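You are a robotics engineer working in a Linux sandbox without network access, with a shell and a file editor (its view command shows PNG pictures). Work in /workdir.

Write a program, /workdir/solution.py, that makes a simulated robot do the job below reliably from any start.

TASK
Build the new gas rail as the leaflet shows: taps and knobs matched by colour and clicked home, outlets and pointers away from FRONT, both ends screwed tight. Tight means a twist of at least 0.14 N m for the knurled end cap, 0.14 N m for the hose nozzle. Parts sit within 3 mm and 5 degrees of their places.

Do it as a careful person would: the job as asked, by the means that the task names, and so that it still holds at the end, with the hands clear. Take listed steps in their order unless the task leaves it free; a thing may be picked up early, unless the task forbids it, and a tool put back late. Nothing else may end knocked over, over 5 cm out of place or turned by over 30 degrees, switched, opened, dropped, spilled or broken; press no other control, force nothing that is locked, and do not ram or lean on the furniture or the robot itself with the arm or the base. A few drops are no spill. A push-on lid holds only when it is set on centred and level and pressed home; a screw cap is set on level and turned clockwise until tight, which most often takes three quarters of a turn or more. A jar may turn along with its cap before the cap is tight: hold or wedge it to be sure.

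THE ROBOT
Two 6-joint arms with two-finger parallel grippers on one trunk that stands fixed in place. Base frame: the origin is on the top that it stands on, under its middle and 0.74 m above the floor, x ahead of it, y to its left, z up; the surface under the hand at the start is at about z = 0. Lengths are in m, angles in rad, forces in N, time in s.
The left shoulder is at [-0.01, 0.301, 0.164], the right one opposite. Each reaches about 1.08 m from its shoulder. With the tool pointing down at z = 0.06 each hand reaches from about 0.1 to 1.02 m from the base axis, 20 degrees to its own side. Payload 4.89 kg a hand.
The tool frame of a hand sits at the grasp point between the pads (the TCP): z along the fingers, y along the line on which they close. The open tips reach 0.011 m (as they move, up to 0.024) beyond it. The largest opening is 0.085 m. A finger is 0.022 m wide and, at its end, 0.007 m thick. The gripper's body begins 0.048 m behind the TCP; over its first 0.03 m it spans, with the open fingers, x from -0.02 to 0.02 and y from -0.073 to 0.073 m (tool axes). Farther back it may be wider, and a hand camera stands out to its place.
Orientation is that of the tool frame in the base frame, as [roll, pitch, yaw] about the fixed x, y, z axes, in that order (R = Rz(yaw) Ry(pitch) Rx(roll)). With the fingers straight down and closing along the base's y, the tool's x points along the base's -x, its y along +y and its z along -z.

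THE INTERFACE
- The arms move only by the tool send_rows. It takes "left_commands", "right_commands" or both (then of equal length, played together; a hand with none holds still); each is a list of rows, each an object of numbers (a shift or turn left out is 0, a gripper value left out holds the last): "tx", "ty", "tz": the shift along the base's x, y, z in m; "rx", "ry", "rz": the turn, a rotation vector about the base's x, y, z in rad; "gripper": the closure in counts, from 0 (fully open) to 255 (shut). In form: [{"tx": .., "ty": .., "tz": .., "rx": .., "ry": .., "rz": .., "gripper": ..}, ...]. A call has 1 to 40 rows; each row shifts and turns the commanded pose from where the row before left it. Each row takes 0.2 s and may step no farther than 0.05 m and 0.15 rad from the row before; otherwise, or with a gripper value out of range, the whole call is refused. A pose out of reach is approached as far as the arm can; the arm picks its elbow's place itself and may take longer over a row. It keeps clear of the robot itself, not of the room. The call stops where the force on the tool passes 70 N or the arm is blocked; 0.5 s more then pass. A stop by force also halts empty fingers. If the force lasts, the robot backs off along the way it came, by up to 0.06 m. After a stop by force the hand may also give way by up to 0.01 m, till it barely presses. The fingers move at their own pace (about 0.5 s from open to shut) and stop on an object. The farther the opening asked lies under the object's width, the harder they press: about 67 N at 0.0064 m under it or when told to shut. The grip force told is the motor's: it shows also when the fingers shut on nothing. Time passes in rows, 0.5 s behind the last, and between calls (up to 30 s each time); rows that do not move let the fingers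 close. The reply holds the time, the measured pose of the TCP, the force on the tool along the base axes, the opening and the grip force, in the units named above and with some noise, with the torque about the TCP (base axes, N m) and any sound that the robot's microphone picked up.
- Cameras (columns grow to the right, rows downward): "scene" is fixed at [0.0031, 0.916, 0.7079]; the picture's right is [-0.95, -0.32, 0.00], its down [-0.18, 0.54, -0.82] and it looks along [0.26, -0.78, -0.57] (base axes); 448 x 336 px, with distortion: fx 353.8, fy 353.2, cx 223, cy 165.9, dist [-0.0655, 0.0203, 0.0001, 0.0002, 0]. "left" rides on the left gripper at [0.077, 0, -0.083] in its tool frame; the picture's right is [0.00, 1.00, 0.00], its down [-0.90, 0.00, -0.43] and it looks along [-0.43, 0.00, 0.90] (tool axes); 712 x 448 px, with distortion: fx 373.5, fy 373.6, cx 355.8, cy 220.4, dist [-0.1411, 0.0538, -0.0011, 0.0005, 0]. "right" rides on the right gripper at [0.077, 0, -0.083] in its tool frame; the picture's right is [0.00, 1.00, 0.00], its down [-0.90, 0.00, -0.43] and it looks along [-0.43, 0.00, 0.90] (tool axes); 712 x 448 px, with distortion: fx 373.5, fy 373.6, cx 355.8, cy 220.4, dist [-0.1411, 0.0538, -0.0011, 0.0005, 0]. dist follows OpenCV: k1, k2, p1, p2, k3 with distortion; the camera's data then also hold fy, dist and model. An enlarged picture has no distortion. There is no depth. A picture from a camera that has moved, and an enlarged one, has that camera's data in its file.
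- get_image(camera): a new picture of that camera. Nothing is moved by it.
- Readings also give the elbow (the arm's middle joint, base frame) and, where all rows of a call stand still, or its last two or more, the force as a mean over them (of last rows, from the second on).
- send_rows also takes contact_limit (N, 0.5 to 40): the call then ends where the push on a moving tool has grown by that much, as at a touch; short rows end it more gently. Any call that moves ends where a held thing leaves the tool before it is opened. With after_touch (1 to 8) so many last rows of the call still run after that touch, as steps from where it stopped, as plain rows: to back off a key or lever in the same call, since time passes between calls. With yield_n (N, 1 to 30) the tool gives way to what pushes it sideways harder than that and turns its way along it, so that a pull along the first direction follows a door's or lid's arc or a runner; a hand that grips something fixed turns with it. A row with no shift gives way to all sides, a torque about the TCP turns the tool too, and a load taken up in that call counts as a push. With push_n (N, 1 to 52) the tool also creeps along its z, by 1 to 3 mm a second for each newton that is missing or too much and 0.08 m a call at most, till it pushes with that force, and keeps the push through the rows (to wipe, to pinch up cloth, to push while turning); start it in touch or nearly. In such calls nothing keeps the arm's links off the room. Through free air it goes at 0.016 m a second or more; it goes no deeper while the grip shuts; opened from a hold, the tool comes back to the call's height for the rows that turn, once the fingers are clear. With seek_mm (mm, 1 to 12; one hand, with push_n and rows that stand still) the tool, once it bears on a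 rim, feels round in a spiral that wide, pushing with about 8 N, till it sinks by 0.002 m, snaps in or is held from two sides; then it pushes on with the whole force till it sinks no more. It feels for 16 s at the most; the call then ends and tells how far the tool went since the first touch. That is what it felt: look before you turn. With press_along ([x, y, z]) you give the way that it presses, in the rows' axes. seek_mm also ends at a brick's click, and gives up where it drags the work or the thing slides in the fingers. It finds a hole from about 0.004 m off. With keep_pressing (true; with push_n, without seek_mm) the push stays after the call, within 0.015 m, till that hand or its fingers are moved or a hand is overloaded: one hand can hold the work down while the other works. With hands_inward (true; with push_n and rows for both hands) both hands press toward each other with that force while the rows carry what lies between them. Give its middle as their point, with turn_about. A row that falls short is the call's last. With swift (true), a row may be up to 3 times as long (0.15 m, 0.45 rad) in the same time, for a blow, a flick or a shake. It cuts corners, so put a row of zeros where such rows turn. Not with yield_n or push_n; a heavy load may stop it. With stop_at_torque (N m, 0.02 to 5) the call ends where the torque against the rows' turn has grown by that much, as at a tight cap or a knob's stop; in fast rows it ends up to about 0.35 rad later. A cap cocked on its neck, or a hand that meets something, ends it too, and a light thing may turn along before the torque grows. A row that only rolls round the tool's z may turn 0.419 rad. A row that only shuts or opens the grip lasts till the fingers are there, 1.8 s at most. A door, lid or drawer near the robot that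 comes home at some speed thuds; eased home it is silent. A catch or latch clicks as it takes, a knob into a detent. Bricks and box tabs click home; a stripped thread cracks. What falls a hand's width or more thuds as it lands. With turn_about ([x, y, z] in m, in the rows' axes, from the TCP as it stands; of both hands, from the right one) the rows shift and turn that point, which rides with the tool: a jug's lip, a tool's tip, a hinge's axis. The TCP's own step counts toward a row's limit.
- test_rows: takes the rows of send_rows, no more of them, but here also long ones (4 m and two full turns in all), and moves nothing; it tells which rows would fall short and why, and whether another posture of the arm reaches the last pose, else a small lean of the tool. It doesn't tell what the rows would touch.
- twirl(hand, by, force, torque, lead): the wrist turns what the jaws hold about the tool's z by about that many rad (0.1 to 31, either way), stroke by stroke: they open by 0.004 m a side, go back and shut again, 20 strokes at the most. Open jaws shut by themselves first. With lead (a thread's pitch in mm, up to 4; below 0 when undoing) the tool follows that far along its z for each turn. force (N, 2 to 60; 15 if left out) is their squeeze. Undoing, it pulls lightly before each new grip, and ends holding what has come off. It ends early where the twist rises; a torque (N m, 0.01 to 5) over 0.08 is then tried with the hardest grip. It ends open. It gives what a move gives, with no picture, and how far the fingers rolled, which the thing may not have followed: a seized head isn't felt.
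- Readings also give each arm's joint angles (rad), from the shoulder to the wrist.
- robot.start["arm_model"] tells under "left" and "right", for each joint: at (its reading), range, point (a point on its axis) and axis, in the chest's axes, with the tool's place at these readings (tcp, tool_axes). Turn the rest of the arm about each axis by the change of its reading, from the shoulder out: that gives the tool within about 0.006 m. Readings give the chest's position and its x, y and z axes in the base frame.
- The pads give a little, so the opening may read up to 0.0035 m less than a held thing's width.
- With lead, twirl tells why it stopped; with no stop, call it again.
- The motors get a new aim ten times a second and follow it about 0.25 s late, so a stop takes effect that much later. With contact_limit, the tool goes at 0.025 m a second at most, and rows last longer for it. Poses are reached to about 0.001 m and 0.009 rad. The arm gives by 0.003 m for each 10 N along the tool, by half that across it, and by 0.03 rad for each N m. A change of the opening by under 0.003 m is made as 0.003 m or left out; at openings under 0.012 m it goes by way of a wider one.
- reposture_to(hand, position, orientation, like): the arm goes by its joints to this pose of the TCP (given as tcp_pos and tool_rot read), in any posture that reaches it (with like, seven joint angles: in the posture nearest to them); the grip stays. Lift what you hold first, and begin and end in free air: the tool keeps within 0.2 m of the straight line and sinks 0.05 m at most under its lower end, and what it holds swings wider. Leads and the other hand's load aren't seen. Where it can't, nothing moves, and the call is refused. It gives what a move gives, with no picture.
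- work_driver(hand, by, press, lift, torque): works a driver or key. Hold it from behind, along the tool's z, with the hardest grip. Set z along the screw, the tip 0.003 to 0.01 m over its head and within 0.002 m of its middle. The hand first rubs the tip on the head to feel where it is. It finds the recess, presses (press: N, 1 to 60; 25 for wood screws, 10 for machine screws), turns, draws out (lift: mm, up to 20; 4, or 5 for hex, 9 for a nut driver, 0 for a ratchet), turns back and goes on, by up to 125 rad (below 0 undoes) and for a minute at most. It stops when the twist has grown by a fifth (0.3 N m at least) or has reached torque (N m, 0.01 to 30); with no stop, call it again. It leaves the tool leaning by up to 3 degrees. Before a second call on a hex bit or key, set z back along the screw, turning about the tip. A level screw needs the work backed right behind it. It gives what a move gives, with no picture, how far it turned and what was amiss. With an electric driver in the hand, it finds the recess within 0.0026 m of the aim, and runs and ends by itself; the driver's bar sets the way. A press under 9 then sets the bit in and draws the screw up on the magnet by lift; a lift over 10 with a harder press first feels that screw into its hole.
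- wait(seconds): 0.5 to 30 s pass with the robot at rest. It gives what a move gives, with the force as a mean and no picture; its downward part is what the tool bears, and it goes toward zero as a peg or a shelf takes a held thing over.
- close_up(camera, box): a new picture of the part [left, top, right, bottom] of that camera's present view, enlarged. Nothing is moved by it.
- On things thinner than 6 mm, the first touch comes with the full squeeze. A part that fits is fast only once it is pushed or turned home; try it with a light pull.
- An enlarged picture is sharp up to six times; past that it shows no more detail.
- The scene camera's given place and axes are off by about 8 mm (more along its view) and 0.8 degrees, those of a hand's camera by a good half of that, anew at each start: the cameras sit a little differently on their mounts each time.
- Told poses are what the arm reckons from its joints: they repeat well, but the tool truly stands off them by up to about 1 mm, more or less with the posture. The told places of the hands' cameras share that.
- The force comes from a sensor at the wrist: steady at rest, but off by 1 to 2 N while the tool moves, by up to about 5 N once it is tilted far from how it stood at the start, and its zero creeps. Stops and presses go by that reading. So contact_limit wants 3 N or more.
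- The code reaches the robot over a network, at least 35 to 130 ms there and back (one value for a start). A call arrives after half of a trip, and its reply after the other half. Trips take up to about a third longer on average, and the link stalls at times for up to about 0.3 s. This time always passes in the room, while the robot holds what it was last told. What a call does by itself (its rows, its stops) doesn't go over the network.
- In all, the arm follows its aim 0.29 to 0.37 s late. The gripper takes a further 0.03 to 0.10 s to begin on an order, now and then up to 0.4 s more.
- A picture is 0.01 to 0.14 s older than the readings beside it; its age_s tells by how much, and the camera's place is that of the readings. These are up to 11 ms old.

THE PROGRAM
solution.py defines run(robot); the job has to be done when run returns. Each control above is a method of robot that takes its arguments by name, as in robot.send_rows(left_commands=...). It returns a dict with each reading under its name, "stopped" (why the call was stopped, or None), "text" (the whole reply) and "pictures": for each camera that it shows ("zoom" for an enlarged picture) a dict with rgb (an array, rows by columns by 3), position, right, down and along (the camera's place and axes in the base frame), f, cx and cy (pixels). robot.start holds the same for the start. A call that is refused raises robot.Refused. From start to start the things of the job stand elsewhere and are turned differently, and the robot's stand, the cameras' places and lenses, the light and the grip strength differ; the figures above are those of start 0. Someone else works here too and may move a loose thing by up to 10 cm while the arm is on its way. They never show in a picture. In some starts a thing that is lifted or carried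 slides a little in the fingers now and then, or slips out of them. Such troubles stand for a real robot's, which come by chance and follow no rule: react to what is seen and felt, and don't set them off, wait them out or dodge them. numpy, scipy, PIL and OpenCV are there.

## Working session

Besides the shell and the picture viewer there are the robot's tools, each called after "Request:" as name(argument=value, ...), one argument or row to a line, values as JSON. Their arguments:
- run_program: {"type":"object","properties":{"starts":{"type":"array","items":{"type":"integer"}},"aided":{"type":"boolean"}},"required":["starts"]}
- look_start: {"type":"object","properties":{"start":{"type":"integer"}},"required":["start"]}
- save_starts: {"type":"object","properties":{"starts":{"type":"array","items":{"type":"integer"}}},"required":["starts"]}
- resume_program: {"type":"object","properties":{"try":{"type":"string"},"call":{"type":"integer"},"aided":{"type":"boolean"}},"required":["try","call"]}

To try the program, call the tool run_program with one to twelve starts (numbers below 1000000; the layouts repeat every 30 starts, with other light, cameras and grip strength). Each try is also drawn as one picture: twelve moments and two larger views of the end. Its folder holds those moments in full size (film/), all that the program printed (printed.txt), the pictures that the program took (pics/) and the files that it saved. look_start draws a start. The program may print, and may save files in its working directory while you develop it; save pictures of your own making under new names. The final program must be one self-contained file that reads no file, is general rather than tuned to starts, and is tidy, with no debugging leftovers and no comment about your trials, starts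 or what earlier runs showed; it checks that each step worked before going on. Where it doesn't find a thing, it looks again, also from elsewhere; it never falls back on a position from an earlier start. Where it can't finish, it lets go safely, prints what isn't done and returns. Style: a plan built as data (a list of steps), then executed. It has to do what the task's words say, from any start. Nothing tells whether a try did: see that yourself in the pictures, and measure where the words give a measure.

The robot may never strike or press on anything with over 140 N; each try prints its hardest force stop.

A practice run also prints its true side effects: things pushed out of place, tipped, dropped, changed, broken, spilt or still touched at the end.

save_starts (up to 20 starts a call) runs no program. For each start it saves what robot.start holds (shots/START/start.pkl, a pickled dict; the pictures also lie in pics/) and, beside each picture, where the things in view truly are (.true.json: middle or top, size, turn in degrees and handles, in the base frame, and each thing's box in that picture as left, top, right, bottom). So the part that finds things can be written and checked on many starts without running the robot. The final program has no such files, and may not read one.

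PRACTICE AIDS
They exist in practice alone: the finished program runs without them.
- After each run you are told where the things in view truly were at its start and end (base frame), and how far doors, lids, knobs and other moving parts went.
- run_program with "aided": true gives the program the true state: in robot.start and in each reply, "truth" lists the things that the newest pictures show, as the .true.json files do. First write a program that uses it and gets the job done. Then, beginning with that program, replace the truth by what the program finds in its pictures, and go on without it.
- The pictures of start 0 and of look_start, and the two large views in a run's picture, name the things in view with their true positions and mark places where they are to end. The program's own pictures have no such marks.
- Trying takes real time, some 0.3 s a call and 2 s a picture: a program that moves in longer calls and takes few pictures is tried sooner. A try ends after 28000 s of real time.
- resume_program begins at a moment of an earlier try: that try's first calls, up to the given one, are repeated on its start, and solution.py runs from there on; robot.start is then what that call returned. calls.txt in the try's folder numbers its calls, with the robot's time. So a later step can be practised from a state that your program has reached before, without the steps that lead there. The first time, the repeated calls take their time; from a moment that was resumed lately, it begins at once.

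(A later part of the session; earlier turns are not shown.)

```bash
cd /workdir; cat src/p6_job.py
```

```text
# ---------------------------------------------------------------- the job

SEARCH_SPOTS = [(0.43, 0.03), (0.43, -0.12), (0.43, 0.18), (0.33, 0.03), (0.52, 0.03)]    # in the base frame
SURVEY_SPOTS = dict(right=[(0.05, -0.22), (-0.08, -0.2)], left=[(0.05, 0.1), (0.05, 0.37)])    # on the board
LOOKOUTS = np.array(list(product((0.08, -0.07), (-0.33, -0.2, -0.07, 0.1, 0.25, 0.37))))    # on the board
SIDE_VIEWS = [(0, 0.14), (0, -0.14), (-0.13, 0), (0, 0), (0.07, 0.1), (0.07, -0.1)]    # from a part, by preference
TIGHT = 0.18    # N m, with a margin over the 0.14 that is asked


class Job:
    """The robot at the bench, and what it knows of the work."""

    def __init__(self, robot):
        self.arms = {side: Arm(robot, side) for side in ('left', 'right')}
        self.arm = None      # the arm at work; the other one is parked
        self.rail = self.board = None
        self.loose = []      # the parts that have been seen lying about
        self.filled = []     # the seats that have their part
        self.fastened = set()
        self.stands = {}     # where in the rack each tap was seen standing
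        self.seat = None     # the seat that is being filled
        self.retrying = False
        self.taken = None    # the grip by which the held part was taken
        self.failed = []     # the tool's poses of grips that came to nothing
        self.mishap = np.zeros(2)    # where on the board the hand was at the last setback

    # ------------------------------------------------------------ moving about

    def built(self, but=None):
        return [(seat.kind.shape, seat.pose(self.rail)) for seat in self.filled if seat is not but]

    def obstacles(self, but=None):
        posts = [arm.base + lathe((78, 0), (78, 235)) for arm in self.arms.values()] + [lathe((65, 0), (65, 900))]
        if self.board is None:
            return Obstacles(posts + [block((-900, -900, 0), (900, 900, 150))], np.eye(3))
        things = [(BOARD, self.board), (PLATE, self.rail), (MANIFOLD, self.rail), *self.built(but)]
        things += [(thing.kind.shape, thing.pose) for thing in self.loose if thing is not but]
        solids = [apply(pose, solid) for shape, pose in things for solid in shape.solids]
        return Obstacles(posts + solids + [apply(self.board, solid) for solid in SURROUNDINGS], self.board[:3, :3])

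    def route(self, goal, opening):
        """The lowest clear way to a pose: straight up, across, and straight down. None if there is none."""
        arm, obstacles = self.arm, self.obstacles()
        for height, margin in [*product(np.arange(0.06, 0.45, 0.02), [0.012]), (0.3, 0)]:
            ends = np.array([shifted(pose, max(0, height - pose[2, 3]) * Z) for pose in (arm.pose, goal)])
            joints, leeway = arm.solve(ends)
            length = max(norm(ends[1, :3, 3] - ends[0, :3, 3]) / 0.04, abs(joints[1] - joints[0]).max() / 0.11)
            path = np.linspace(*joints, 3 * min(int(length) + 1, 34) + 1)
            if leeway.min() > 0 and obstacles.room(*arm.balls(path, opening, arm.load), margin).min() > 0:
                return [ends[0], *(arm.links(path[3:-1:3])[:, -1] @ arm.tool if len(path) > 4 else []), ends[1], goal]
        return None

    def travel(self, goal, opening=None, then=()):
        """Goes to a pose if there is a way there, and on to the poses that are to follow; says whether it did."""
        arm = self.arm
        poses = self.route(goal, max(arm.opening, opening or 0))
        if poses is None or not arm.allows([*poses, *then]):
            return False
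        if poses[0][2, 3] > arm.pose[2, 3] + 0.002:
            arm.move(poses[0])
        arm.follow(poses[1:-1], poses[-1:], opening=opening)
        return True

    def go_above(self, tools, height, opening=None, but=None):
        """Goes to a height over the best of these tool poses; returns that pose."""
        costs = strain(self.arm, tools, opening or self.arm.opening + RELEASE_GAP, self.obstacles(but))
        for i in np.argsort(costs)[:12]:
            if costs[i] < np.inf and self.travel(shifted(tools[i], height * Z), opening, [tools[i]]):
                return tools[i]
        raise Setback(f'the {self.arm.side} hand has no clear way')

    def park(self, arm):
        place = frame(arm.base * [1, 0.7, 0] + [0.24, 0, 0.62], DOWN)
        if norm(arm.pose[:3, 3] - place[:3, 3]) > 0.02:
            self.arm = arm
            if not self.travel(place, OPEN):
                raise Setback(f'the {arm.side} arm cannot be parked')

    def use(self, arm):
        for other in self.arms.values():
            if other is not arm:
                self.park(other)
        self.arm = arm
        return arm

    # ------------------------------------------------------------ looking

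    def look(self, point=None, half=0.04, behind=()):
        """A view that leaves out what lies behind the fingers and behind some other things."""
        arm = self.arm
        return arm.picture(point, half).hide([(hand_shape(arm.opening), arm.pose), *behind])

    def look_at_rail(self):
        arm = self.arm
        return self.look(behind=[(arm.load.kind.shape, arm.pose @ arm.load.pose)] if arm.load else [])

    def screens(self, point=None):
        """The parts of the rail that may hide the bench, or a point, from a camera above."""
        return self.built() + ([(MANIFOLD, self.rail)] if point is None or point[2] < 0.06 else [])

    def known(self):
        return [(thing.kind.shape, thing.pose) for thing in self.loose if thing.score > SURE]

    def find_rail(self):
        for x, y in SEARCH_SPOTS:
            if self.travel(self.arm.overhead(np.array([x, y, 0.47])), None if self.arm.load else OPEN):
                view = self.look_at_rail()
                merit, pose = search_rail(view)
                if merit > 0.4:
                    self.rail = pose
                    return view
        raise Setback('the rail is not to be seen')

    def set_up(self, side):
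        """Finds the rail and the board, and calibrates this hand's camera on them."""
        arm = self.use(self.arms[side])
        views = [self.find_rail()]
        self.board = self.rail
        for heading, y in ((70, 0.06), (0, 0), (-70, -0.06)):
            if self.travel(self.rail @ frame([0, y, 0.22], turn(heading * DEG * Z) @ DOWN)):
                views.append(self.look_at_rail())
        self.rail, misfit = calibrate(views, self.rail, arm.picture(), arm.pose)
        if len(views) < 4 or misfit > 1:
            arm.camera.mount = frame()
            raise Setback(f'the {side} camera could not be calibrated')
        view = views[0].hide([(RAIL, self.rail)])
        self.board = refine([view], BOARD, slide(view, BOARD, self.rail, 20, 2.5)[1], [9, 9, .1, .1, .1, 2], (5, 4, 3, 2, 2))
        balance_colours(view, self.board)

    def check_rail(self):
        """Measures the loose rail anew, with the parts on it, from where the hand is; returns the fit's score."""
        shape = assembly([(RAIL, frame()), *((seat.kind.shape, seat.pose(frame())) for seat in self.filled)])
        merit, pose = fit_rail(self.look_at_rail(), shape, self.rail, 1.5, (3, 2, 1.5, 1, 0.7, 0.5))
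        if merit > 0.3:
            self.rail = pose
        return merit

    def hover(self, seat, tools, height, opening=None):
        """Goes over a seat, wherever the rail may have got to; the tool's poses are given in the seat's frame."""
        self.go_above(seat.pose(self.rail) @ tools, height, opening, but=seat)
        if self.check_rail() < 0.5:
            self.find_rail()
            self.go_above(seat.pose(self.rail) @ tools, height, opening, but=seat)
            self.check_rail()

    def terrain(self, points):
        """The height of the surface under each point."""
        heights = np.zeros(len(points))
        for pose, solid in ((self.board, BOARD.solids[0]), (self.board, BOARD.solids[1]), (self.rail, PLATE.solids[0])):
            heights[(abs(apply(inv(pose), points) - solid.mean(0)) < np.ptp(solid, axis=0) / 2)[:, :2].all(1)] = solid[:, 2].max()
        return heights

    def in_bounds(self, point):
        x, y, _ = apply(inv(self.board), point)
        return x < 0.18 and -0.41 < y < 0.475 and point[0] > 0.02

    def on_bench(self, view, pixel):
        """The point at which a part seen at this pixel would lie; None if it is off the bench or seen too flat."""
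        point = view.ground(pixel, 0.022)
        steep = angle(view.pose[:3, 3] - point, Z) < 35 * DEG
        return point if self.in_bounds(point) and steep and view.shows(point) else None

    def note(self, thing):
        """Enters a part in the list of loose ones, unless it is doubtful or better known already."""
        if thing is None or thing.score < SEEN:
            return
        twins = [other for other in self.loose if norm(other.middle - thing.middle) < 0.02]
        if all(other.score < thing.score for other in twins):
            self.loose = [other for other in self.loose if other not in twins] + [thing]
        if thing.kind.family == 'tap' and thing.upright and thing.score > SURE and not self.seat:
            self.stands[thing.kind] = thing.pose

    def identify(self, point, kinds):
        """The part of one of these kinds, lying in a common way, that a close look shows at a point."""
        view = self.look(point, 0.05, self.screens(point))
        return recognise(view, [(kind, up) for kind in kinds for up in kind.rests], point, self.terrain)

    def study(self, point, kind):
        """The part of this kind, lying in any way, that looks from three sides show at a point."""
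        def outlooks(arm):
            tools = np.array([arm.overhead(point + np.r_[offset, 0.26]) for offset in SIDE_VIEWS])
            return tools[strain(arm, tools, OPEN, self.obstacles()) < np.inf]

        views = []
        arm = self.use(max(self.arms.values(), key=lambda arm: (min(len(outlooks(arm)), 4), arm is self.arm)))
        for tool in outlooks(arm):
            if len(views) < 3 and self.travel(tool, OPEN):
                views.append(self.look(point, 0.06, self.built() + self.known()))
        if len(views) < 2:
            return None
        for place in locate(views, kind.shape.surface, point), point:
            thing = triangulate([view.hide(self.screens(place)) for view in views], kind, place, self.terrain)
            if thing.score > LIKELY and self.in_bounds(thing.middle):
                return thing
        return None

    def scan(self, spot):
        """Looks down from over a spot of the board and brings the list of loose parts up to date; returns the view."""
        arms = sorted(self.arms.values(), key=lambda arm: arm is not self.arm)
        if not any(self.travel(self.use(arm).overhead(apply(self.board, np.r_[spot, 0.42])), OPEN) for arm in arms):
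            return None
        view = self.look(behind=self.screens())
        found = blobs(view)

        def at(thing, pixel):
            return norm(view.pixels(thing.middle) - pixel) < 25 * view.scale(thing.middle)

        def gone(thing):
            in_plain_view = self.on_bench(view, view.pixels(thing.middle)) is not None
            return in_plain_view and not any(at(thing, pixel) for pixel, _ in found)

        self.loose = [thing for thing in self.loose if not gone(thing)]
        for pixel, shares in found:
            point, kinds = self.on_bench(view, pixel), suspects(shares)
            if point is not None and kinds and not any(at(thing, pixel) and thing.score > SURE for thing in self.loose):
                self.note(self.identify(point, kinds))
        return view

    def survey(self, side):
        self.use(self.arms[side])
        for spot in SURVEY_SPOTS[side]:
            self.scan(spot)

    def find(self, kind):
        """The likeliest loose part of this kind; if none is known, looks round, nearest to the last mishap first."""
        def best(least):
            things = [thing for thing in self.loose if thing.kind is kind and thing.score > least]
            return max(things, key=attrgetter('score'), default=None)

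        if self.retrying and (doubtful := best(SEEN)):
            self.loose.remove(doubtful)
            self.note(self.study(doubtful.middle, kind) or (doubtful if doubtful.score > SURE else None))
        studied = []
        for spot in sorted(LOOKOUTS, key=lambda spot: norm(spot - self.mishap)):
            if best(LIKELY):
                break
            for thing in self.loose:
                if thing.kind.family == kind.family:    # it may have been taken for one of another colour
                    thing.score = min(thing.score, SURE)
            view = self.scan(spot)
            pixels = peaks(view, view.colour(kind.shape.surface) * view.hide(self.known()).free, 0.08) if view else []
            points = [self.on_bench(view, pixel) for pixel in pixels]
            for point in [point for point in points if point is not None][:2]:
                if not best(LIKELY) and all(norm(point - other) > 0.025 for other in studied):
                    studied.append(point)
                    self.note(self.study(point, kind))
        if not best(SEEN):
            raise Setback(f'no {kind.name} is to be seen')
        return best(SEEN)

    def look_again(self, thing):
        """The part as it lies now. One look is enough unless it is hard to make out or has given trouble."""
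        kind, point = thing.kind, thing.middle
        self.loose.remove(thing)
        if thing.studied:
            merit, pose = polish([self.look(point, 0.05, self.screens(point))], kind.shape, [thing.pose], [2, 2, .5, 2, 2, 6])
            seen, enough = Thing(kind, pose, merit, studied=True), merit > max(LIKELY, 0.6 * thing.score)
        else:
            seen = self.identify(point, [other for other in KINDS if other.family == kind.family])
            enough = seen and seen.score > SURE and not self.retrying
        if not enough:
            seen = self.study(point, kind) or seen
        self.note(seen)
        if seen not in self.loose or seen.kind is not kind:
            raise Setback(f'the {kind.name} is not where it was seen')
        return seen

    def check_load(self):
        """Measures how the part lies in the fingers."""
        arm, load = self.arm, self.arm.load
        view = self.look(apply(arm.pose, load.middle), 0.042)
        merit, pose = fit_held(view, load.kind.shape, arm.pose @ load.pose, arm.pose[:3, :3])
        if merit < LIKELY:
            raise Setback(f'the {load.kind.name} is not seen in the fingers')
        load.pose = inv(arm.pose) @ pose

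    # ------------------------------------------------------------ taking and putting

    def stopovers(self, thing):
        """Sets of poses at which a part may be set down to be taken anew: standing, nearly so, or lying handily."""
        kind, others = thing.kind, [other.middle for other in self.loose if other is not thing]
        spots = [self.board @ frame([-0.1, y, 0.012]) for y in (0, 0.06, -0.06, 0.12, -0.12)]
        spot = max(spots, key=lambda spot: min([0.1] + [norm(spot[:3, 3] - other) for other in others]))

        def laid(headings, tilt):
            poses = (headings[:, None] @ frame(rotation=turn(tilt * Y)) @ spins(24)).reshape(-1, 4, 4)
            return spot @ shifted(poses, -np.outer(apply(poses, kind.shape.points)[..., 2].min(1), Z))

        if kind.family != 'tap':
            yield spot @ spins(24)
            yield laid(spins(12), kind.steady)
        elif kind in self.stands:
            yield self.stands[kind] @ spins(24)
        yield laid(spins(4)[1::2], np.pi / 2)

    def choose(self, thing, seat, arms):
        """The best grip by which the part can get to its seat, or else to a better place."""
        obstacles = self.obstacles(but=thing)
        direct = [seat.pose(self.rail) @ seat.spins] if thing.kind.round or thing.upright else []
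        options = grips(arms, thing, obstacles, self.arm, self.failed)
        for goals in [*direct, *self.stopovers(thing)]:
            (options, untried), refusals = tee(options), 0
            for grip in untried:
                ends = handy(goals, grip.load)
                if len(ends) and strain(grip.arm, ends, grip.width + RELEASE_GAP, obstacles).min() < np.inf:
                    self.use(grip.arm)
                    poses = self.route(shifted(grip.tool, LOOK_FROM * Z), grip.opening)
                    if poses and grip.arm.allows([*poses, grip.tool]):
                        grip.stopover = None if direct and goals is direct[0] else goals
                        return grip
                    refusals += 1
                    if refusals > 40:
                        break
        raise Setback(f'there is no way to take the {thing.kind.name}')

    def take(self, seat):
        """Picks up a part for this seat."""
        thing = self.find(seat.kind)
        grip = self.choose(thing, seat, self.arms.values())
        for _ in range(4):
            self.travel(shifted(grip.tool, LOOK_FROM * Z), grip.opening)
            thing = self.look_again(thing)
            grip = self.choose(thing, seat, [grip.arm])
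            if norm(grip.arm.pose[:2, 3] - grip.tool[:2, 3]) < 0.025:
                break
        arm = grip.arm
        if not self.travel(shifted(grip.tool, 0.035 * Z), grip.opening):
            raise Setback(f'there is no way to the {thing.kind.name}')
        self.loose.remove(thing)
        self.failed.append(grip.tool)
        self.descend(grip.tool)
        arm.grip(0)
        if abs(arm.opening - grip.width) > 0.003:
            raise Setback(f'the fingers did not close on the {thing.kind.name}')
        self.failed.pop()
        miss = (grip.tool[:3, 3] - arm.pose[:3, 3]) @ arm.pose[:3, :3] * [1, 0, 1]
        arm.load, arm.span, self.taken = Thing(thing.kind, shifted(grip.load.pose, miss)), arm.opening, grip

    def descend(self, tool):
        """Lowers the open hand to a pose below it."""
        arm, idle = self.arm, self.arm.force
        for _ in range(3):
            arm.lower(arm.pose[2, 3] - tool[2, 3], 0.005)
            if arm.pose[2, 3] < tool[2, 3] + 0.0015:
                return
            if norm(arm.force - idle) > 3:
                break
        raise Setback('the fingers met something on their way down')

    def sink(self, goals, depth, proud=0):
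        """Lines the held part up by sight and lowers it to the nearest goal; says whether it went in."""
        arm = self.arm
        self.check_load()
        tool = arm.nearest(goals @ inv(arm.load.pose))

        def left_to_go():
            return arm.pose[2, 3] - tool[2, 3] - proud

        arm.move(shifted(tool, (depth + 0.009) * Z))
        arm.home_in(shifted(tool, (depth + 0.004) * Z))
        idle, arm.clicked = arm.force, False
        arm.lower(left_to_go() + 0.003)
        if left_to_go() > 0.003:
            arm.send(np.repeat(STILL, 3, 0), push_n=8, seek_mm=4, press_along=[0, 0, -1])
        for _ in range(3):
            arm.give_way(idle, 1)
            if left_to_go() > 0.0025:
                arm.lower(left_to_go())
        if left_to_go() + proud < depth - 0.0065:
            return True
        arm.rise(depth + 0.02 - left_to_go())
        return False

    def set_down(self, goals):
        arm = self.arm
        for _ in range(3):
            self.go_above(handy(goals, arm.load), 0.032)
            if self.sink(goals, 0.012):
                self.loose.append(Thing(arm.load.kind, arm.pose @ arm.load.pose, SURE))
                arm.let_go()
                return
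        raise Setback(f'the {arm.load.kind.name} cannot be set down')

    def insert(self, seat):
        arm, kind = self.arm, seat.kind
        depth = kind.entry - kind.home
        for _ in range(3):
            self.hover(seat, seat.spins @ inv(arm.load.pose), depth + 0.02)
            if self.sink(seat.pose(self.rail) @ seat.spins, depth, kind.proud):
                arm.load = None
                self.filled.append(seat)
                return
        raise Setback(f'the {kind.name} does not go onto its seat')

    def put_on(self, seat):
        """Brings a part to its seat, by way of other places if it has to be turned upright first."""
        self.seat, self.retrying = seat, self.seat is seat
        if self.retrying and seat not in self.filled and not self.arm.load and self.examine(seat)[0] > SURE:
            self.filled.append(seat)    # it fell onto its seat
        for _ in range(5):
            if seat in self.filled:
                return
            if not self.arm.load:
                self.take(seat)
            if self.taken.stopover is None:
                self.insert(seat)
            else:
                self.set_down(self.taken.stopover)
        raise Setback(f'the {seat.kind.name} cannot be turned upright')

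    # ------------------------------------------------------------ fastening

    def examine(self, seat):
        """Lets go and looks at a seat from above; returns a score, and the pose of its part in the seat's frame."""
        arm, kind, handle = self.arm, seat.kind, seat.kind.handles[0]
        if arm.gripping:
            arm.let_go()
        self.hover(seat, handle.top_grips, 0.06, handle.width + RELEASE_GAP)
        home = seat.pose(self.rail)
        view = self.look(apply(home, kind.shape.middle), 0.042)
        guesses = [shifted(home, z * MM * Z) for z in (0, 2.5, 5, 10)]
        merit, pose = polish([view], kind.shape, guesses, [0.5, 0.5, 3, 2, 2, 6])
        return merit, inv(home) @ pose

    def measure(self, seat):
        """The pose, in the seat's frame, of the part that has been put there."""
        merit, pose = self.examine(seat)
        if merit < SEEN:
            self.filled.remove(seat)
            self.fastened.discard(seat)
            raise Setback(f'the {seat.kind.name} is not on its seat')
        return pose

    def regrip(self, seat, handle):
        """Puts the open fingers round a seated part, from straight above."""
        proud = np.clip(self.measure(seat)[2, 3], 0, seat.kind.proud)
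        tool = self.arm.nearest(shifted(seat.pose(self.rail), proud * Z) @ handle.top_grips)
        self.arm.move(shifted(tool, 0.03 * Z))
        self.descend(tool)
        self.arm.home_in(tool)

    def click(self, seat):
        """Presses a seated part home; if it slides in the fingers, they take it again above its shoulder."""
        arm, handles = self.arm, seat.kind.handles
        if seat in self.fastened:
            return
        for handle in handles[0], min(handles, key=lambda handle: handle.width):
            if not arm.gripping or angle(arm.pose[:3, 2], -Z) > 15 * DEG:
                self.regrip(seat, handle)
                arm.grip(0)
            if arm.press():
                self.fastened.add(seat)
                return
            arm.let_go()
        raise Setback(f'the {seat.kind.name} does not click home')

    def screw(self, seat):
        """Turns a seated part clockwise, stroke by stroke, until it resists; then tightens it with the hardest grip."""
        arm, handle = self.arm, seat.kind.handles[0]
        if seat in self.fastened:
            return
        self.regrip(seat, handle)
        lowest = (seat.pose(self.rail) @ handle.top_grips)[0, 2, 3] - 0.001
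        sense = np.sign(arm.axes[-1, 2])

        def twist(by, pace, sink=0, **limits):
            steps = divided(np.r_[0, 0, 0, -by * arm.pose[:3, 2]], widest=pace)
            return arm.send(np.vstack([np.r_[-sink * Z, 0, 0, 0], steps]), **limits)

        def wind_back():
            arm.grip(handle.width + 0.009)
            twist(2.8 - sense * arm.roll, 0.41)

        for stroke in range(7):
            wind_back()
            arm.grip(handle.width - 0.002)
            resists = twist(-5.6, 0.41, np.clip(arm.pose[2, 3] - lowest, 0, 0.0012), stop_at_torque=0.1)
            if resists or stroke > 2:
                if sense * arm.roll < -1.5:
                    wind_back()
                arm.grip(0)
                twist(-1.2, 0.1, stop_at_torque=1.35 * TIGHT)
                if abs(arm.read('ft_torque')[2]) > TIGHT:
                    self.fastened.add(seat)
                    return
        raise Setback(f'the {seat.kind.name} does not get tight')

    def inspect(self, seat):
        """Checks by sight that a part is home and straight; a switch's play on the spindle blurs its height."""
        kind, pose = seat.kind, self.measure(seat)
        error = angle(pose[:3, 2], Z) if kind.round else norm(turn_between(frame(), pose))
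        if error > 5 * DEG or abs(pose[2, 3]) > (0.005 if kind is SWITCH else 0.003):
            self.fastened.discard(seat)
            raise Setback(f'the {kind.name} is not home and straight')

    # ------------------------------------------------------------ setbacks

    def let_go_safely(self):
        """Puts a held part back where it came from, and opens the hand."""
        arm = self.arm
        if arm.load:
            self.failed.append(self.taken.tool)
            self.go_above(self.taken.tool[None], 0.02)
            idle = arm.force
            arm.lower(0.023)
            arm.give_way(idle)
        if arm.gripping:
            arm.let_go()

    def recover(self):
        self.let_go_safely()
        if self.board is not None:
            self.mishap = apply(inv(self.board), self.arm.pose[:3, 3])[:2]
            self.scan(np.clip(self.mishap + [0.05, 0], LOOKOUTS.min(0), LOOKOUTS.max(0)))

    def stand_clear(self, _=None):
        self.let_go_safely()
        for arm in self.arms.values():
            self.park(arm)
```

```bash
cd /workdir; cat runs/021_start51/printed.txt | head -20; head -8 runs/017_start21/log.txt; grep -l "blocked" runs/*/log.txt; grep -h "blocked" runs/*/log.txt | grep -v Setback | head -20; cat dev.py | head -120
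```

```text
10 Setback: the right hand did not get to its place (stopped in row 21 (right hand): the arm was blocked; the commanded pose is now the measured one)
247 Setback: the end cap slipped out of the fingers
424 Setback: the end cap is not where it was seen
598 Setback: there is no way to take the end cap
680 Setback: there is no way to take the end cap
731 Setback: there is no way to take the end cap
825 Setback: there is no way to take the end cap
862 Setback: there is no way to take the end cap
892 Not done: screw on the end cap; click in the blue tap; click in the green tap; click in the white tap; set a switch on the blue tap; set a switch on the green tap; set a switch on the white tap; click on the blue knob; click on the green knob; click on the white knob
   0.0 #0  == set_up right
   4.2 #2   . l 17 [-261.   307.1  310.8] 0.00 0  -> [299.8 293.7 620.2] F [ 0.5  0.  -0.1] Tz -0.02 w 85.1 0 q -0.03  
  11.9 #4   . r 35 [171.3 798.4  24.9] 0.45 0  -> [462.9  30.2 363.5] F [ 0.3  0.4 -0.8] Tz 0.03 w 85.1 0 q 0.49  
  11.9 #5   RAIL 0.56 [320.6 -68.9  -0. ] [-0.9  1.1 -0. ] 0.10  0.1s
  11.9 #5   RAIL 0.22 [320.5 -69.   -0. ] [ 1.5  1.  -0. ] -179.90 o001 0.1s
  17.2 #7   . r 21 [-142.4  -39.1 -143.5] 1.29   -> [320.2  -8.5 220. ] F [ 0.2 -0.1  0.2] Tz 0.01 w 85.1 0 q -0.49  
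  20.8 #10   . r 14 [  0.4 -60.4  -0. ] 1.22   -> [321.  -69.  220.2] F [0.2 0.4 0.2] Tz 0.0 w 85.1 0 q 0.62  
  24.2 #13   . r 13 [ -0.3 -59.9  -0.2] 1.22   -> [ 320.1 -129.4  220. ] F [ 0.  -0.1  0. ] Tz -0.01 w 85.1 0 q 1.71  
runs/021_start51/log.txt
  10.0 #4   . r 36 [161.8 803.8  85.6] 0.45 0  -> [ 586.5 -293.4  350.5] F [-0.2  0.9  0.6] Tz -0.01 w 85.3 0 q -0.11  the arm was blocked
"""Development wrapper: logs to log.txt and saves overlays; main.py stays clean."""
import os; os.environ['OMP_NUM_THREADS']='1'; os.environ['OPENBLAS_NUM_THREADS']='1'
import sys,time,functools,traceback,importlib.util,pickle
import numpy as np, cv2
cv2.setNumThreads(1)
spec=importlib.util.spec_from_file_location('main','/workdir/main.py'); m=importlib.util.module_from_spec(spec); sys.modules['main']=m; spec.loader.exec_module(m)
np.set_printoptions(precision=1,suppress=True,linewidth=200)
S=dict(t=0,n=0,job=None,k=0,truth=None,depth=0,bad=0,calls=0)
MAXBAD,MAXT,MAXCPU=14,2600,900
class Abort(BaseException): pass
LOG=open('log.txt','w')
def log(*a): print(f"{S['t']:6.1f} #{S['calls']}",' '*S['depth'],*a,file=LOG,flush=True)
def P(p): return f"{p[:3,3]*1e3} tilt{m.angle(p[:3,2],m.Z)/m.DEG:.0f} z>{np.arctan2(p[1,2],p[0,2])/m.DEG:.0f} x>{np.arctan2(p[1,0],p[0,0])/m.DEG:.0f}"
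_vi=m.View.__init__
def vi(v,p,c): _vi(v,p,c); v.picture=p
m.View.__init__=vi
def draw(v,shape,pose,name,**extra):
    im=np.ascontiguousarray(v.rgb[...,::-1]).copy()
    if shape is not None:
        px=v.outline(shape,pose)[1]
        for u in px[m.sample(v.free,px)>0]: cv2.circle(im,tuple((u*16).round().astype(int)),14,(255,0,255),-1,cv2.LINE_AA,4)
    S['k']+=1; f=f"o{S['k']:03d}_{name.replace(' ','_')}"; cv2.imwrite(f+'.jpg',im,[1,80])
    p=dict(v.picture); p['png']=cv2.imencode('.png',p.pop('rgb'))[1]
    j=S['job']; a=j.arm
    pickle.dump(dict(p=p,mount=v.camera.mount,tint=v.camera.tint,free=np.packbits(v.free),pose=pose,rail=j.rail,board=j.board,tool=a.pose,opening=a.opening,truth=S['truth'],**extra),open(f+'.pkl','wb'))
    return f[:4]
class Proxy:
    def __init__(s,r): s._r=r; s.start=r.start; s.Refused=r.Refused
    def __getattr__(s,name):
        def f(**k):
            if S['t']>MAXT or S['bad']>MAXBAD or time.process_time()>MAXCPU: raise Abort()
            r=getattr(s._r,name)(**k); S['t']=r.get('time',S['t']); S['calls']+=1
            if name=='send_rows':
                h='left' if 'left_commands' in k else 'right'; rows=k[h+'_commands']
                d=np.array([[x.get(c,0) for c in('tx','ty','tz','rx','ry','rz')] for x in rows]).sum(0)
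                log('.',h[0],len(rows),d[:3]*1e3,f'{np.linalg.norm(d[3:]):.2f}',rows[0].get('gripper',''),' '.join(f'{a[:4]}={b}' for a,b in k.items() if 'comm' not in a and 'along' not in a),'->',np.array(r[h+'_tcp_pos'])*1e3,'F',np.array(r[h+'_ft_force']),'Tz',r[h+'_ft_torque'][2],'w',round(r[h+'_gripper_width']*1e3,1),round(r[h+'_finger_force']),'q',round(r[h+'_joint angles'][-1],2),r.get('heard') or '',(r['stopped'] or '').split('hand): ')[-1].split('; the commanded')[0][:110])
            elif name=='test_rows':
                if 'short' in r['text']: log('oracle',r['text'][:200])
            if r.get('truth'): S['truth']=r['truth']['things'] if isinstance(r['truth'],dict) else r['truth']
            return r
        return f
def wrap(owner,name,after=None,before=None):
    fn=getattr(owner,name)
    @functools.wraps(fn)
    def g(*a,**k):
        if before: log(*before(*a,**k))
        S['depth']+=1; t0=time.process_time()
        try: r=fn(*a,**k)
        finally: S['depth']-=1
        if after: log(*after(r,*a,**k),f'{time.process_time()-t0:.1f}s')
        return r
    setattr(owner,name,g)
_ji=m.Job.__init__
def ji(j,r): _ji(j,r); S['job']=j
m.Job.__init__=ji
def tr(p):
    if not S['truth']: return ''
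    t=min((t for t in S['truth'] if 'centre' in t),key=lambda t:np.linalg.norm(t['centre']-p)); return f"TRUE {t['name'][:12]} {(t['centre']-p)*1e3} y{t.get('yaw')} t{t.get('tilt')}" if np.linalg.norm(t['centre']-p)<.03 else 'JUNK'
def ident(t,v,ways,point,_):
    kinds=sorted({k.name for k,_ in ways})
    if sys._getframe(2).f_code.co_name!='identify': return ('id',t and f'{t.score:.2f}')
    f=draw(v,t and t.kind.shape,t and t.pose,'id',kinds=kinds,point=point,kind=t and t.kind.name,score=t and t.score)
    return ('ID',t.kind.name,f'{t.score:.2f}',t.middle*1e3,P(t.pose).split('] ')[1],len(kinds),f,tr(t.middle)) if t else ('ID none',point*1e3,len(kinds),f,tr(point))
wrap(m,'recognise',ident)
wrap(m,'triangulate',lambda t,vs,kind,point,_:('STUDY',kind.name,f'{t.score:.2f}',t.middle*1e3,P(t.pose).split('] ')[1],*[draw(v,kind.shape,t.pose,'study',kind=kind.name,point=point,score=t.score) for v in vs],tr(t.middle)))
_pol=m.polish
def pol(vs,shape,guesses,*a,**k):
    r=_pol(vs,shape,guesses,*a,**k)
    who=sys._getframe(1).f_code.co_name
    if who in('examine','look_again'):
        g=guesses[0]; kind=[x.name for x in m.KINDS if x.shape is shape][0]
        log('FIT',who,kind,f'{r[0]:.2f}','d',(m.apply(r[1],shape.middle)-m.apply(g,shape.middle))*1e3,m.turn_between(g,r[1])/m.DEG,draw(vs[0],shape,r[1],who,guess=g,kind=kind,score=r[0]))
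    return r
m.polish=pol
def held(r,v,shape,g,ax):
    kind=[x.name for x in m.KINDS if x.shape is shape][0]; d=m.departure(shape,g,r[1],ax)
    return 'FIT','check_load',kind,f'{r[0]:.2f}','d',d[:3],d[3:],draw(v,shape,r[1],'check_load',guess=g,kind=kind,score=r[0])
wrap(m,'fit_held',held)
wrap(m,'fit_rail',lambda r,v,sh,g,*a:('RAIL',f'{r[0]:.2f}',r[1][:3,3]*1e3,(r[1][:3,3]-g[:3,3])*1e3,f'{np.arctan2(r[1][1,0],r[1][0,0])/m.DEG:.2f}',draw(v,sh,r[1],'rail',guess=g) if r[0]<.55 else ''))
wrap(m,'calibrate',lambda r,v,g,*a:('CAL',len(v),P(r[0]),f'{r[1]:.2f}',v[0].camera.mount[:3,3]*1e3,m.turn_between(np.eye(4),v[0].camera.mount)/m.DEG))
wrap(m.Job,'choose',lambda g,job,t,seat,_:('GRIP',t.kind.name,g.arm.side,f'cost {g.cost:.1f} lean {m.angle(g.tool[:3,2],-m.Z)/m.DEG:.0f} slant {m.slant(g.load.pose)/m.DEG:.0f} open {g.opening*1e3:.0f}','tool',g.tool[:3,3]*1e3,'hold',g.load.middle*1e3,g.load.pose[:3,2].round(2).tolist(),'stopover',g.stopover is not None and len(g.stopover)))
def nm(x): return x.kind.name if isinstance(x,m.Seat) else x if isinstance(x,str) else np.array(x)*1e3 if isinstance(x,(tuple,np.ndarray)) and np.size(x)<4 else x.name if isinstance(x,m.Kind) else ''
for n in('set_up','put_on','screw','click','inspect','recover','insert','set_down','scan','regrip','study'):
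    wrap(m.Job,n,before=lambda job,*a,n=n:('==',n,*[nm(x) for x in a]))
for st in m.PLAN: st.actions=tuple(getattr(m.Job,a.__name__) for a in st.actions)
def _print(*a): S['bad']+=1; log('!!',*a); print(f"{S['t']:.0f}",*a)
m.print=_print
CFG=eval(open('/workdir/inject.txt').read())
_follow=m.Arm.follow
def follow(arm,*legs,opening=None):
    job=S['job']; rng=S.get('rng')
    if arm.load and len(legs)==2 and job.seat not in S.setdefault('tried',set()):
        S['tried'].add(job.seat)
        if S.setdefault('drops',0)<CFG.get('most',3) and rng.random()<CFG.get(arm.load.kind.family,0):
            S['drops']+=1; k=int(len(legs[0])*rng.uniform(0,CFG.get('far',.8)))
            if k: _follow(arm,legs[0][:k])
            log('!! DROP',arm.load.kind.name,arm.pose[:3,3]*1e3)
            arm.robot.send_rows(**{arm.side+'_commands':[dict(gripper=max(0,round(255*(1-(arm.opening+.012)/m.OPEN))))]})
            arm.robot.wait(seconds=.5)
            arm.robot.send_rows(**{arm.side+'_commands':[dict(gripper=255)]})
            arm.send(m.STILL)
    _follow(arm,*legs,opening=opening)
m.Arm.follow=follow
_press=m.Arm.press
def press(arm):
    job=S['job']
    if job.seat not in S.setdefault('pressed',set()):
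        S['pressed'].add(job.seat)
        if not arm.clicked and S['rng'].random()<CFG.get('press',0): log('!! NO PRESS'); return False
    return _press(arm)
m.Arm.press=press
def run(robot):
    S['rng']=np.random.default_rng(int(robot.start['pictures']['left']['rgb'].sum())%99991)
    try: m.run(Proxy(robot))
    except Abort: log('!! ABORT'); print('ABORT')
    except Exception: log('!!',traceback.format_exc()); raise
    finally: log('!! cpu',round(time.process_time()))
```

View /workdir/runs/021_start51/film.png

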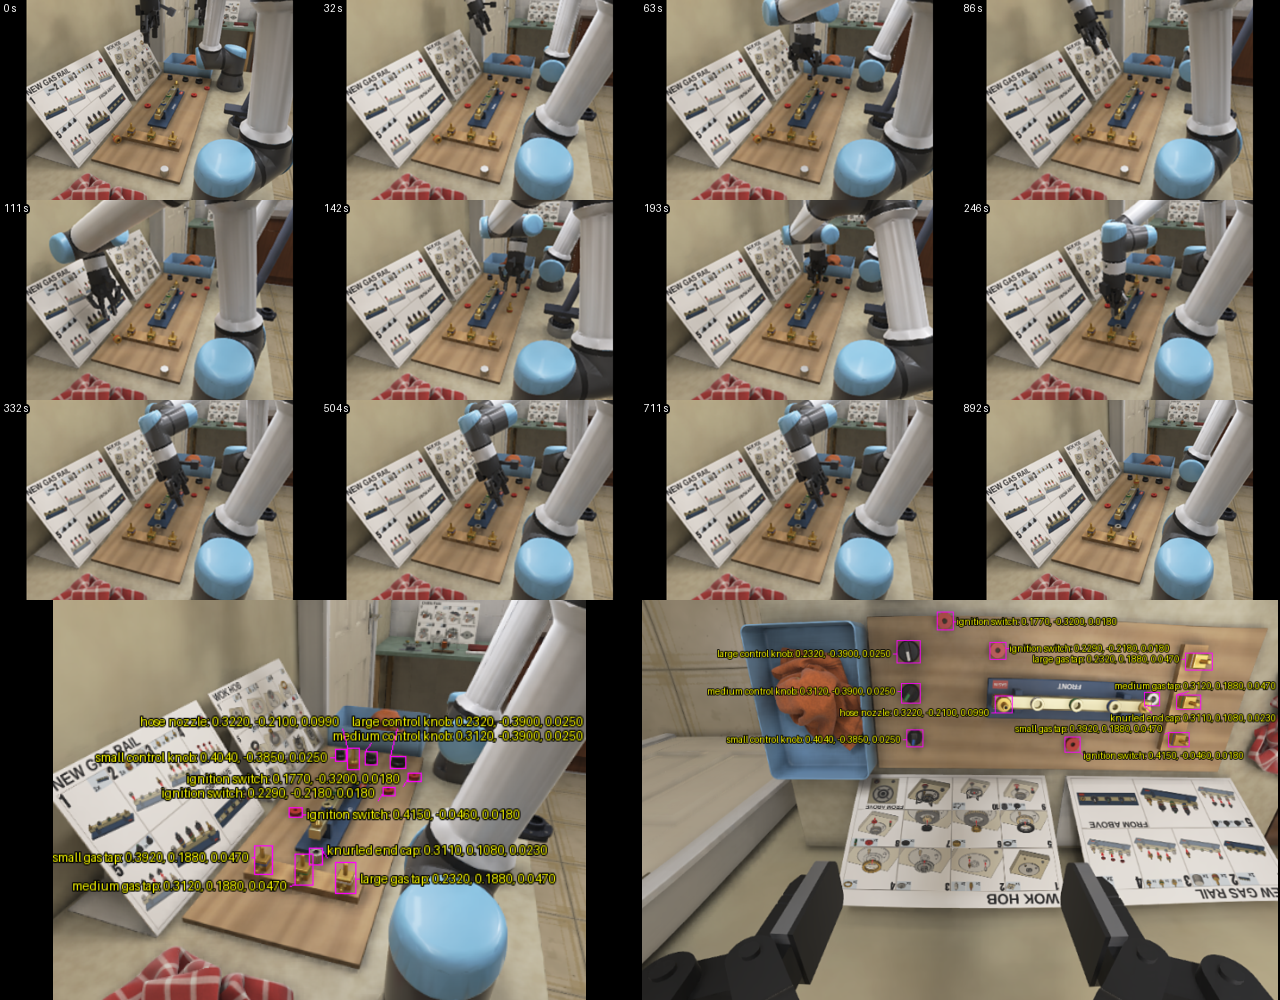

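```bash
cd /workdir; cat src/p2_shapes.py
```

```text
DOWN = np.diag([-1.0, 1, -1])    # the tool's axes when it points straight down
COLOURS = ('blue', 'green', 'white')
SOCKET_Y = dict(blue=75, green=0, white=-75)
STUD_Y = dict(nozzle=-140, cap=140)


def rail_shape():
    """The manifold on its plate; x points away from FRONT, z = 0 is the table."""
    solids = [block((-40, -165, 12), (40, 165, 24), 1.5), block((-12, -155, 46), (12, 155, 70), 2)]
    lines = []
    for size, y in enumerate(SOCKET_Y.values()):
        solids.append(lathe((12, 70), (12, 83), (11, 84), y=y))
        lines += [ring(6 + size, 84, y), ring(12, 72, y), ring(12, 81, y)]
    for y in STUD_Y.values():
        solids += [lathe((11, 70), (11, 74), y=y), lathe((6, 74), (6, 88.5), (5, 90), y=y)]
        lines += [ring(11, 74, y), ring(5, 90, y)]
    return Shape(solids, lines, [('plate', dots(rectangle(-34, 34, -110, 110, 24))),
                                 ('label', dots(rectangle(-34, -22, -153, -126, 24)))], pitch=2)


def cap_shape():
    return Shape([lathe((12.3, 0), (13, 0.8), (13, 21), (12.1, 22.2))],
                 [ring(12.1, 22.2), ring(13, 21), ring(13, 17.6), ring(12.3, 0), ring(6.7, 0)],
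                 [('steel', dots(ring(8, 22.2), ring(3, 22.2), ring(13, 7), ring(13, 13), ring(9.5, 0))),
                  ('plain', dots(ring(6.7, 22.2))), ('hollow', dots(ring(6.7, 0))), ('plain', dots(ring(9.5, 0))),
                  ('ribbed', dots(*(ring(13, z) for z in (4, 7, 10, 13))))])


def nozzle_shape():
    barb = [lathe((5.7, z), (4.6, z + 7)) for z in (21.4, 28.4, 35.4, 42.4)]
    return Shape([lathe((12.6, 0), (13.5, 1), (13.5, 20.4), (12.6, 21.4))] + barb,
                 [ring(14.3, 8.3), ring(14.3, 13.3), ring(5.8, 0), ring(12.6, 21.4), ring(4.6, 49.4), ring(3, 49.4)],
                 [('brass', dots(ring(13.5, 4), ring(9, 21.4))), ('red', dots(ring(14.3, 10.8))),
                  ('brass', dots(*(ring(5.2, z) for z in (25, 32, 39, 46))))])


def switch_shape():
    return Shape([lathe((14.5, 0), (14.9, .4), (14.9, 10.8), (14.5, 11.2))],
                 [ring(5.2, 11.2), ring(5.2, 0), ring(14.9, 5.6), ring(14.5, 11.2), ring(14.5, 0)],
                 [('red', dots(ring(10, 11.2), ring(10, 0), ring(14.9, 2.5), ring(14.9, 8.5)))])


def tap_shape(colour):
    size = COLOURS.index(colour)
    a, stem = 12 + size / 2, 5 + size

    def outlet(points):
        return points @ align(X, Z) + (a * X + 10.3 * Z) * MM

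    nut = np.vstack([ring(6.8, z, count=6) for z in (0, 6.3)])
    band = [rectangle(-a - .2, a + .2, -a - .2, a + .2, z) for z in (13.6, 14.6, 15.6, 16.6, 17.6)]
    return Shape([block((-a, -a, 0), (a, a, 24), 1.5), lathe((4, 24), (4, 48), (3.3, 49)),
                  lathe((stem, -12), (stem, 0)), outlet(nut), outlet(lathe((4.6, 6.3), (4.6, 16)))],
                 [ring(3.3, 49), band[0], band[4], ring(stem + .2, -6.9), ring(stem + .2, -4.7)],
                 [('brass', dots(rectangle(-a, a, -a, a, 7), rectangle(-8, 8, -8, 8, 24), ring(4, 36))),
                  ('brass', outlet(dots(*(ring(4.6, z) for z in (8, 11, 14))))),
                  (colour, dots(*band[1:4]))])


def knob_shape(colour):
    r = 16 + 2.5 * COLOURS.index(colour)
    return Shape([lathe((r, 0), (r, 11.5), (r - 3.5, 16)), block((2.5 - r, -5.5, 14), (r - 2.5, 5.5, 27), 2)],
                 [rectangle(0, r - 4, -2.6, 2.6, 27), ring(r, 11.5), ring(r, 0), ring(4.5, 0)],
                 [('black', dots(ring(r - 5, 16), ring(r - 2, 14), ring(r - 5, 0), rectangle(5 - r, -2, -1, 1, 27))),
                  (colour, dots(rectangle(2, r - 6, -.8, .8, 27)))])


RAIL = rail_shape()
PLATE = Shape(RAIL.solids[:1])
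MANIFOLD = Shape(RAIL.solids[1:] + [block((-22, y - 8, 24), (22, y + 8, 62)) for y in (-108.5, 108.5)])    # with its posts
BOARD = Shape([block((-155, -400, 0), (155, 400, 12)), block((-120, 225, 12), (100, 275, 28))], pitch=4)

# The long edges of the open hand's pads, in the tool's frame.
PADS = Shape([], [np.array([[x, side * y, -24], [x, side * y, 5]]) * MM
                  for x, y in ((10.5, 44.4), (10.5, 49.4), (-9.5, 41.9)) for side in (1, -1)])

# Room round the board that is kept clear of: the table, the leaflets behind, and the things at either end.
SURROUNDINGS = [block((-900, -900, -10), (900, 900, 0)),
                np.vstack([rectangle(173, 500, -700, 700, 0), rectangle(320, 500, -700, 700, 270)]),
                block((-160, -900, 0), (300, -403, 85)), block((-160, -900, 0), (300, -430, 125)),
                block((-100, 475, 0), (300, 900, 50)), block((-200, 600, 0), (300, 900, 150))]


def hand_shape(opening):
    """The fingers, in the tool's frame, as far as they hide things from the hand's camera."""
    half, tip = opening / MM / 2, finger_reach(opening) / MM
    pad = block((-11.5, half, tip - 1), (11.5, half + 8, tip)), block((-12, half, tip - 39), (12, half + 16, tip - 36))
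    link = block((-20, half + 2, tip - 40), (20, half + 24, tip - 36)), block((-20, 10, -65), (20, 73, -50))
    return Shape([np.vstack(piece) * [1, side, 1] for piece in (pad, link) for side in (1, -1)])


def hand_balls(opening):
    """Balls that cover the hand, its camera and the wrist: x, y, z and radius in the tool's frame."""
    half, tip = opening / MM / 2, finger_reach(opening) / MM
    finger = [(x, half + y, tip - z, 0) for x in (-11, 0, 11) for y, z in ((0, 0), (7.5, 0), (4, 9), (11, 18), (14, 34))]
    finger += [(x, half + 8, tip - 45, 6) for x in (-14, 0, 14)] + [(x, half + 25, tip - 51, 8) for x in (-6, 6)]
    finger += [(0, 43 + half / 2, -52, 14), (0, 56, -78, 14), (0, 15, -93, 31)]
    body = [(0, 0, -z, radius) for z, radius in ((125, 42), (165, 42), (205, 45), (242, 60))]
    camera = [(85, 0, -98, 22), (58, 0, -115, 18), (-38, 0, -100, 24)]
    return np.vstack([finger, np.multiply(finger, [1, -1, 1, 1]), body, camera]) * MM


def finger_reach(opening):
    """How far the finger tips reach beyond the TCP."""
    return np.interp(opening, [0.035, 0.05, 0.07, 0.085], [0.024, 0.021, 0.0165, 0.011])


# ---------------------------------------------------------------- the parts

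@dataclass(eq=False)
class Handle:
    """A place where the pads can bear on a part."""
    closing: str       # 'faces': along the part's y; 'ends': along its z; 'round': from any side
    width: float       # between the pads
    patch: np.ndarray  # where they should bear, midway between them; the finger tips stay above its lower edge
    cost: float = 0

    @property
    def top_grips(self):
        """The poses, in the part's frame, in which a hand holds it from straight above."""
        height = self.patch[:, 2].min() + finger_reach(self.width) + 0.0025
        return spins(24 if self.closing == 'round' else 2) @ frame(height * Z, DOWN)


def handle(closing, width, low, high, half=0, cost=0):
    spots = product(np.linspace(-half, half, 5 if half else 1), [0], np.linspace(low, high, 9))
    return Handle(closing, width * MM, np.array(list(spots)) * MM, cost)


def leaning(*degrees):
    return [np.cos(a * DEG) * Z + np.sin(a * DEG) * X for a in degrees]


def dome(*rows):
    """Directions in rings round z; each ring is given by its angle from z and its count."""
    return np.vstack([ring(np.sin(a * DEG), np.cos(a * DEG), count=count)[:-1] / MM for a, count in rows])


@dataclass(eq=False)
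class Kind:
    """A sort of part. Its frame has z up and x along its outlet or pointer, as it sits on the rail."""
    name: str
    family: str
    shape: Shape
    rests: list      # its own directions that commonly point up while it lies loose, the likeliest first
    handles: list    # the first one is for fastening it
    entry: float     # the height at which it meets its seat
    home: float      # the height at which it is fast

    def __post_init__(self):
        self.round = self.family in ('nozzle', 'cap', 'switch')
        self.body = self.shape.points[self.shape.points[:, 2] >= 0]    # without the stem, which stands in a hole
        low, high = self.shape.points[:, 2].min() / MM, self.shape.points[:, 2].max() / MM
        self.handles.append(Handle('ends', (high - low) * MM, ring(2, (low + high) / 2, count=8), 0.5))

    @property
    def steady(self):
        """A tilt from which it surely drops back onto its foot."""
        return 0.75 * np.arctan2(2 * self.body[self.body[:, 2] == 0, 0].max(), self.body[:, 2].max())

    @property
    def proud(self):
        """How far above its home it rests before it is fastened."""
        return dict(nozzle=5, cap=5, switch=0.5, tap=1, knob=1.5)[self.family] * MM


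NOZZLE = Kind('hose nozzle', 'nozzle', nozzle_shape(), leaning(90, 107, 0),
              [handle('round', 27, 1, 20), handle('round', 10.5, 24, 47, cost=0.8)], 0.090, 0.074)
CAP = Kind('end cap', 'cap', cap_shape(), leaning(0, 90, 180), [handle('round', 26, 1, 21)], 0.090, 0.074)
SWITCH = Kind('ignition switch', 'switch', switch_shape(), leaning(0, 20, 35, 50, 90),
              [handle('round', 30, 0, 11)], 0.133, 0.108)
TAPS = {colour: Kind(f'{colour} tap', 'tap', tap_shape(colour), [Z],
                     [handle('faces', 24.5 + size, 2, 22, 9), handle('round', 8, 26, 47, cost=1)], 0.096, 0.084)
        for size, colour in enumerate(COLOURS)}
KNOBS = {colour: Kind(f'{colour} knob', 'knob', knob_shape(colour), [Z],
                      [handle('faces', 11, 17.5, 26, 9), handle('round', 32 + 5 * size, 0, 11, cost=1)], 0.133, 0.1215)
         for size, colour in enumerate(COLOURS)}
KINDS = [NOZZLE, CAP, SWITCH, *TAPS.values(), *KNOBS.values()]


@dataclass(eq=False)
class Thing:
    """A part that has been seen."""
    kind: Kind
    pose: np.ndarray
    score: float = 1.0
    studied: bool = False    # from several sides

    @property
    def middle(self):
        return apply(self.pose, self.kind.shape.middle)

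    @property
    def upright(self):
        return angle(self.pose[:3, 2], Z) < 30 * DEG


@dataclass(eq=False)
class Seat:
    """A place on the rail, and the kind of part that belongs there."""
    kind: Kind
    y: float

    def pose(self, rail):
        return rail @ frame([0, self.y * MM, self.kind.home])

    @property
    def spins(self):
        return spins(24 if self.kind.round else 1)
```

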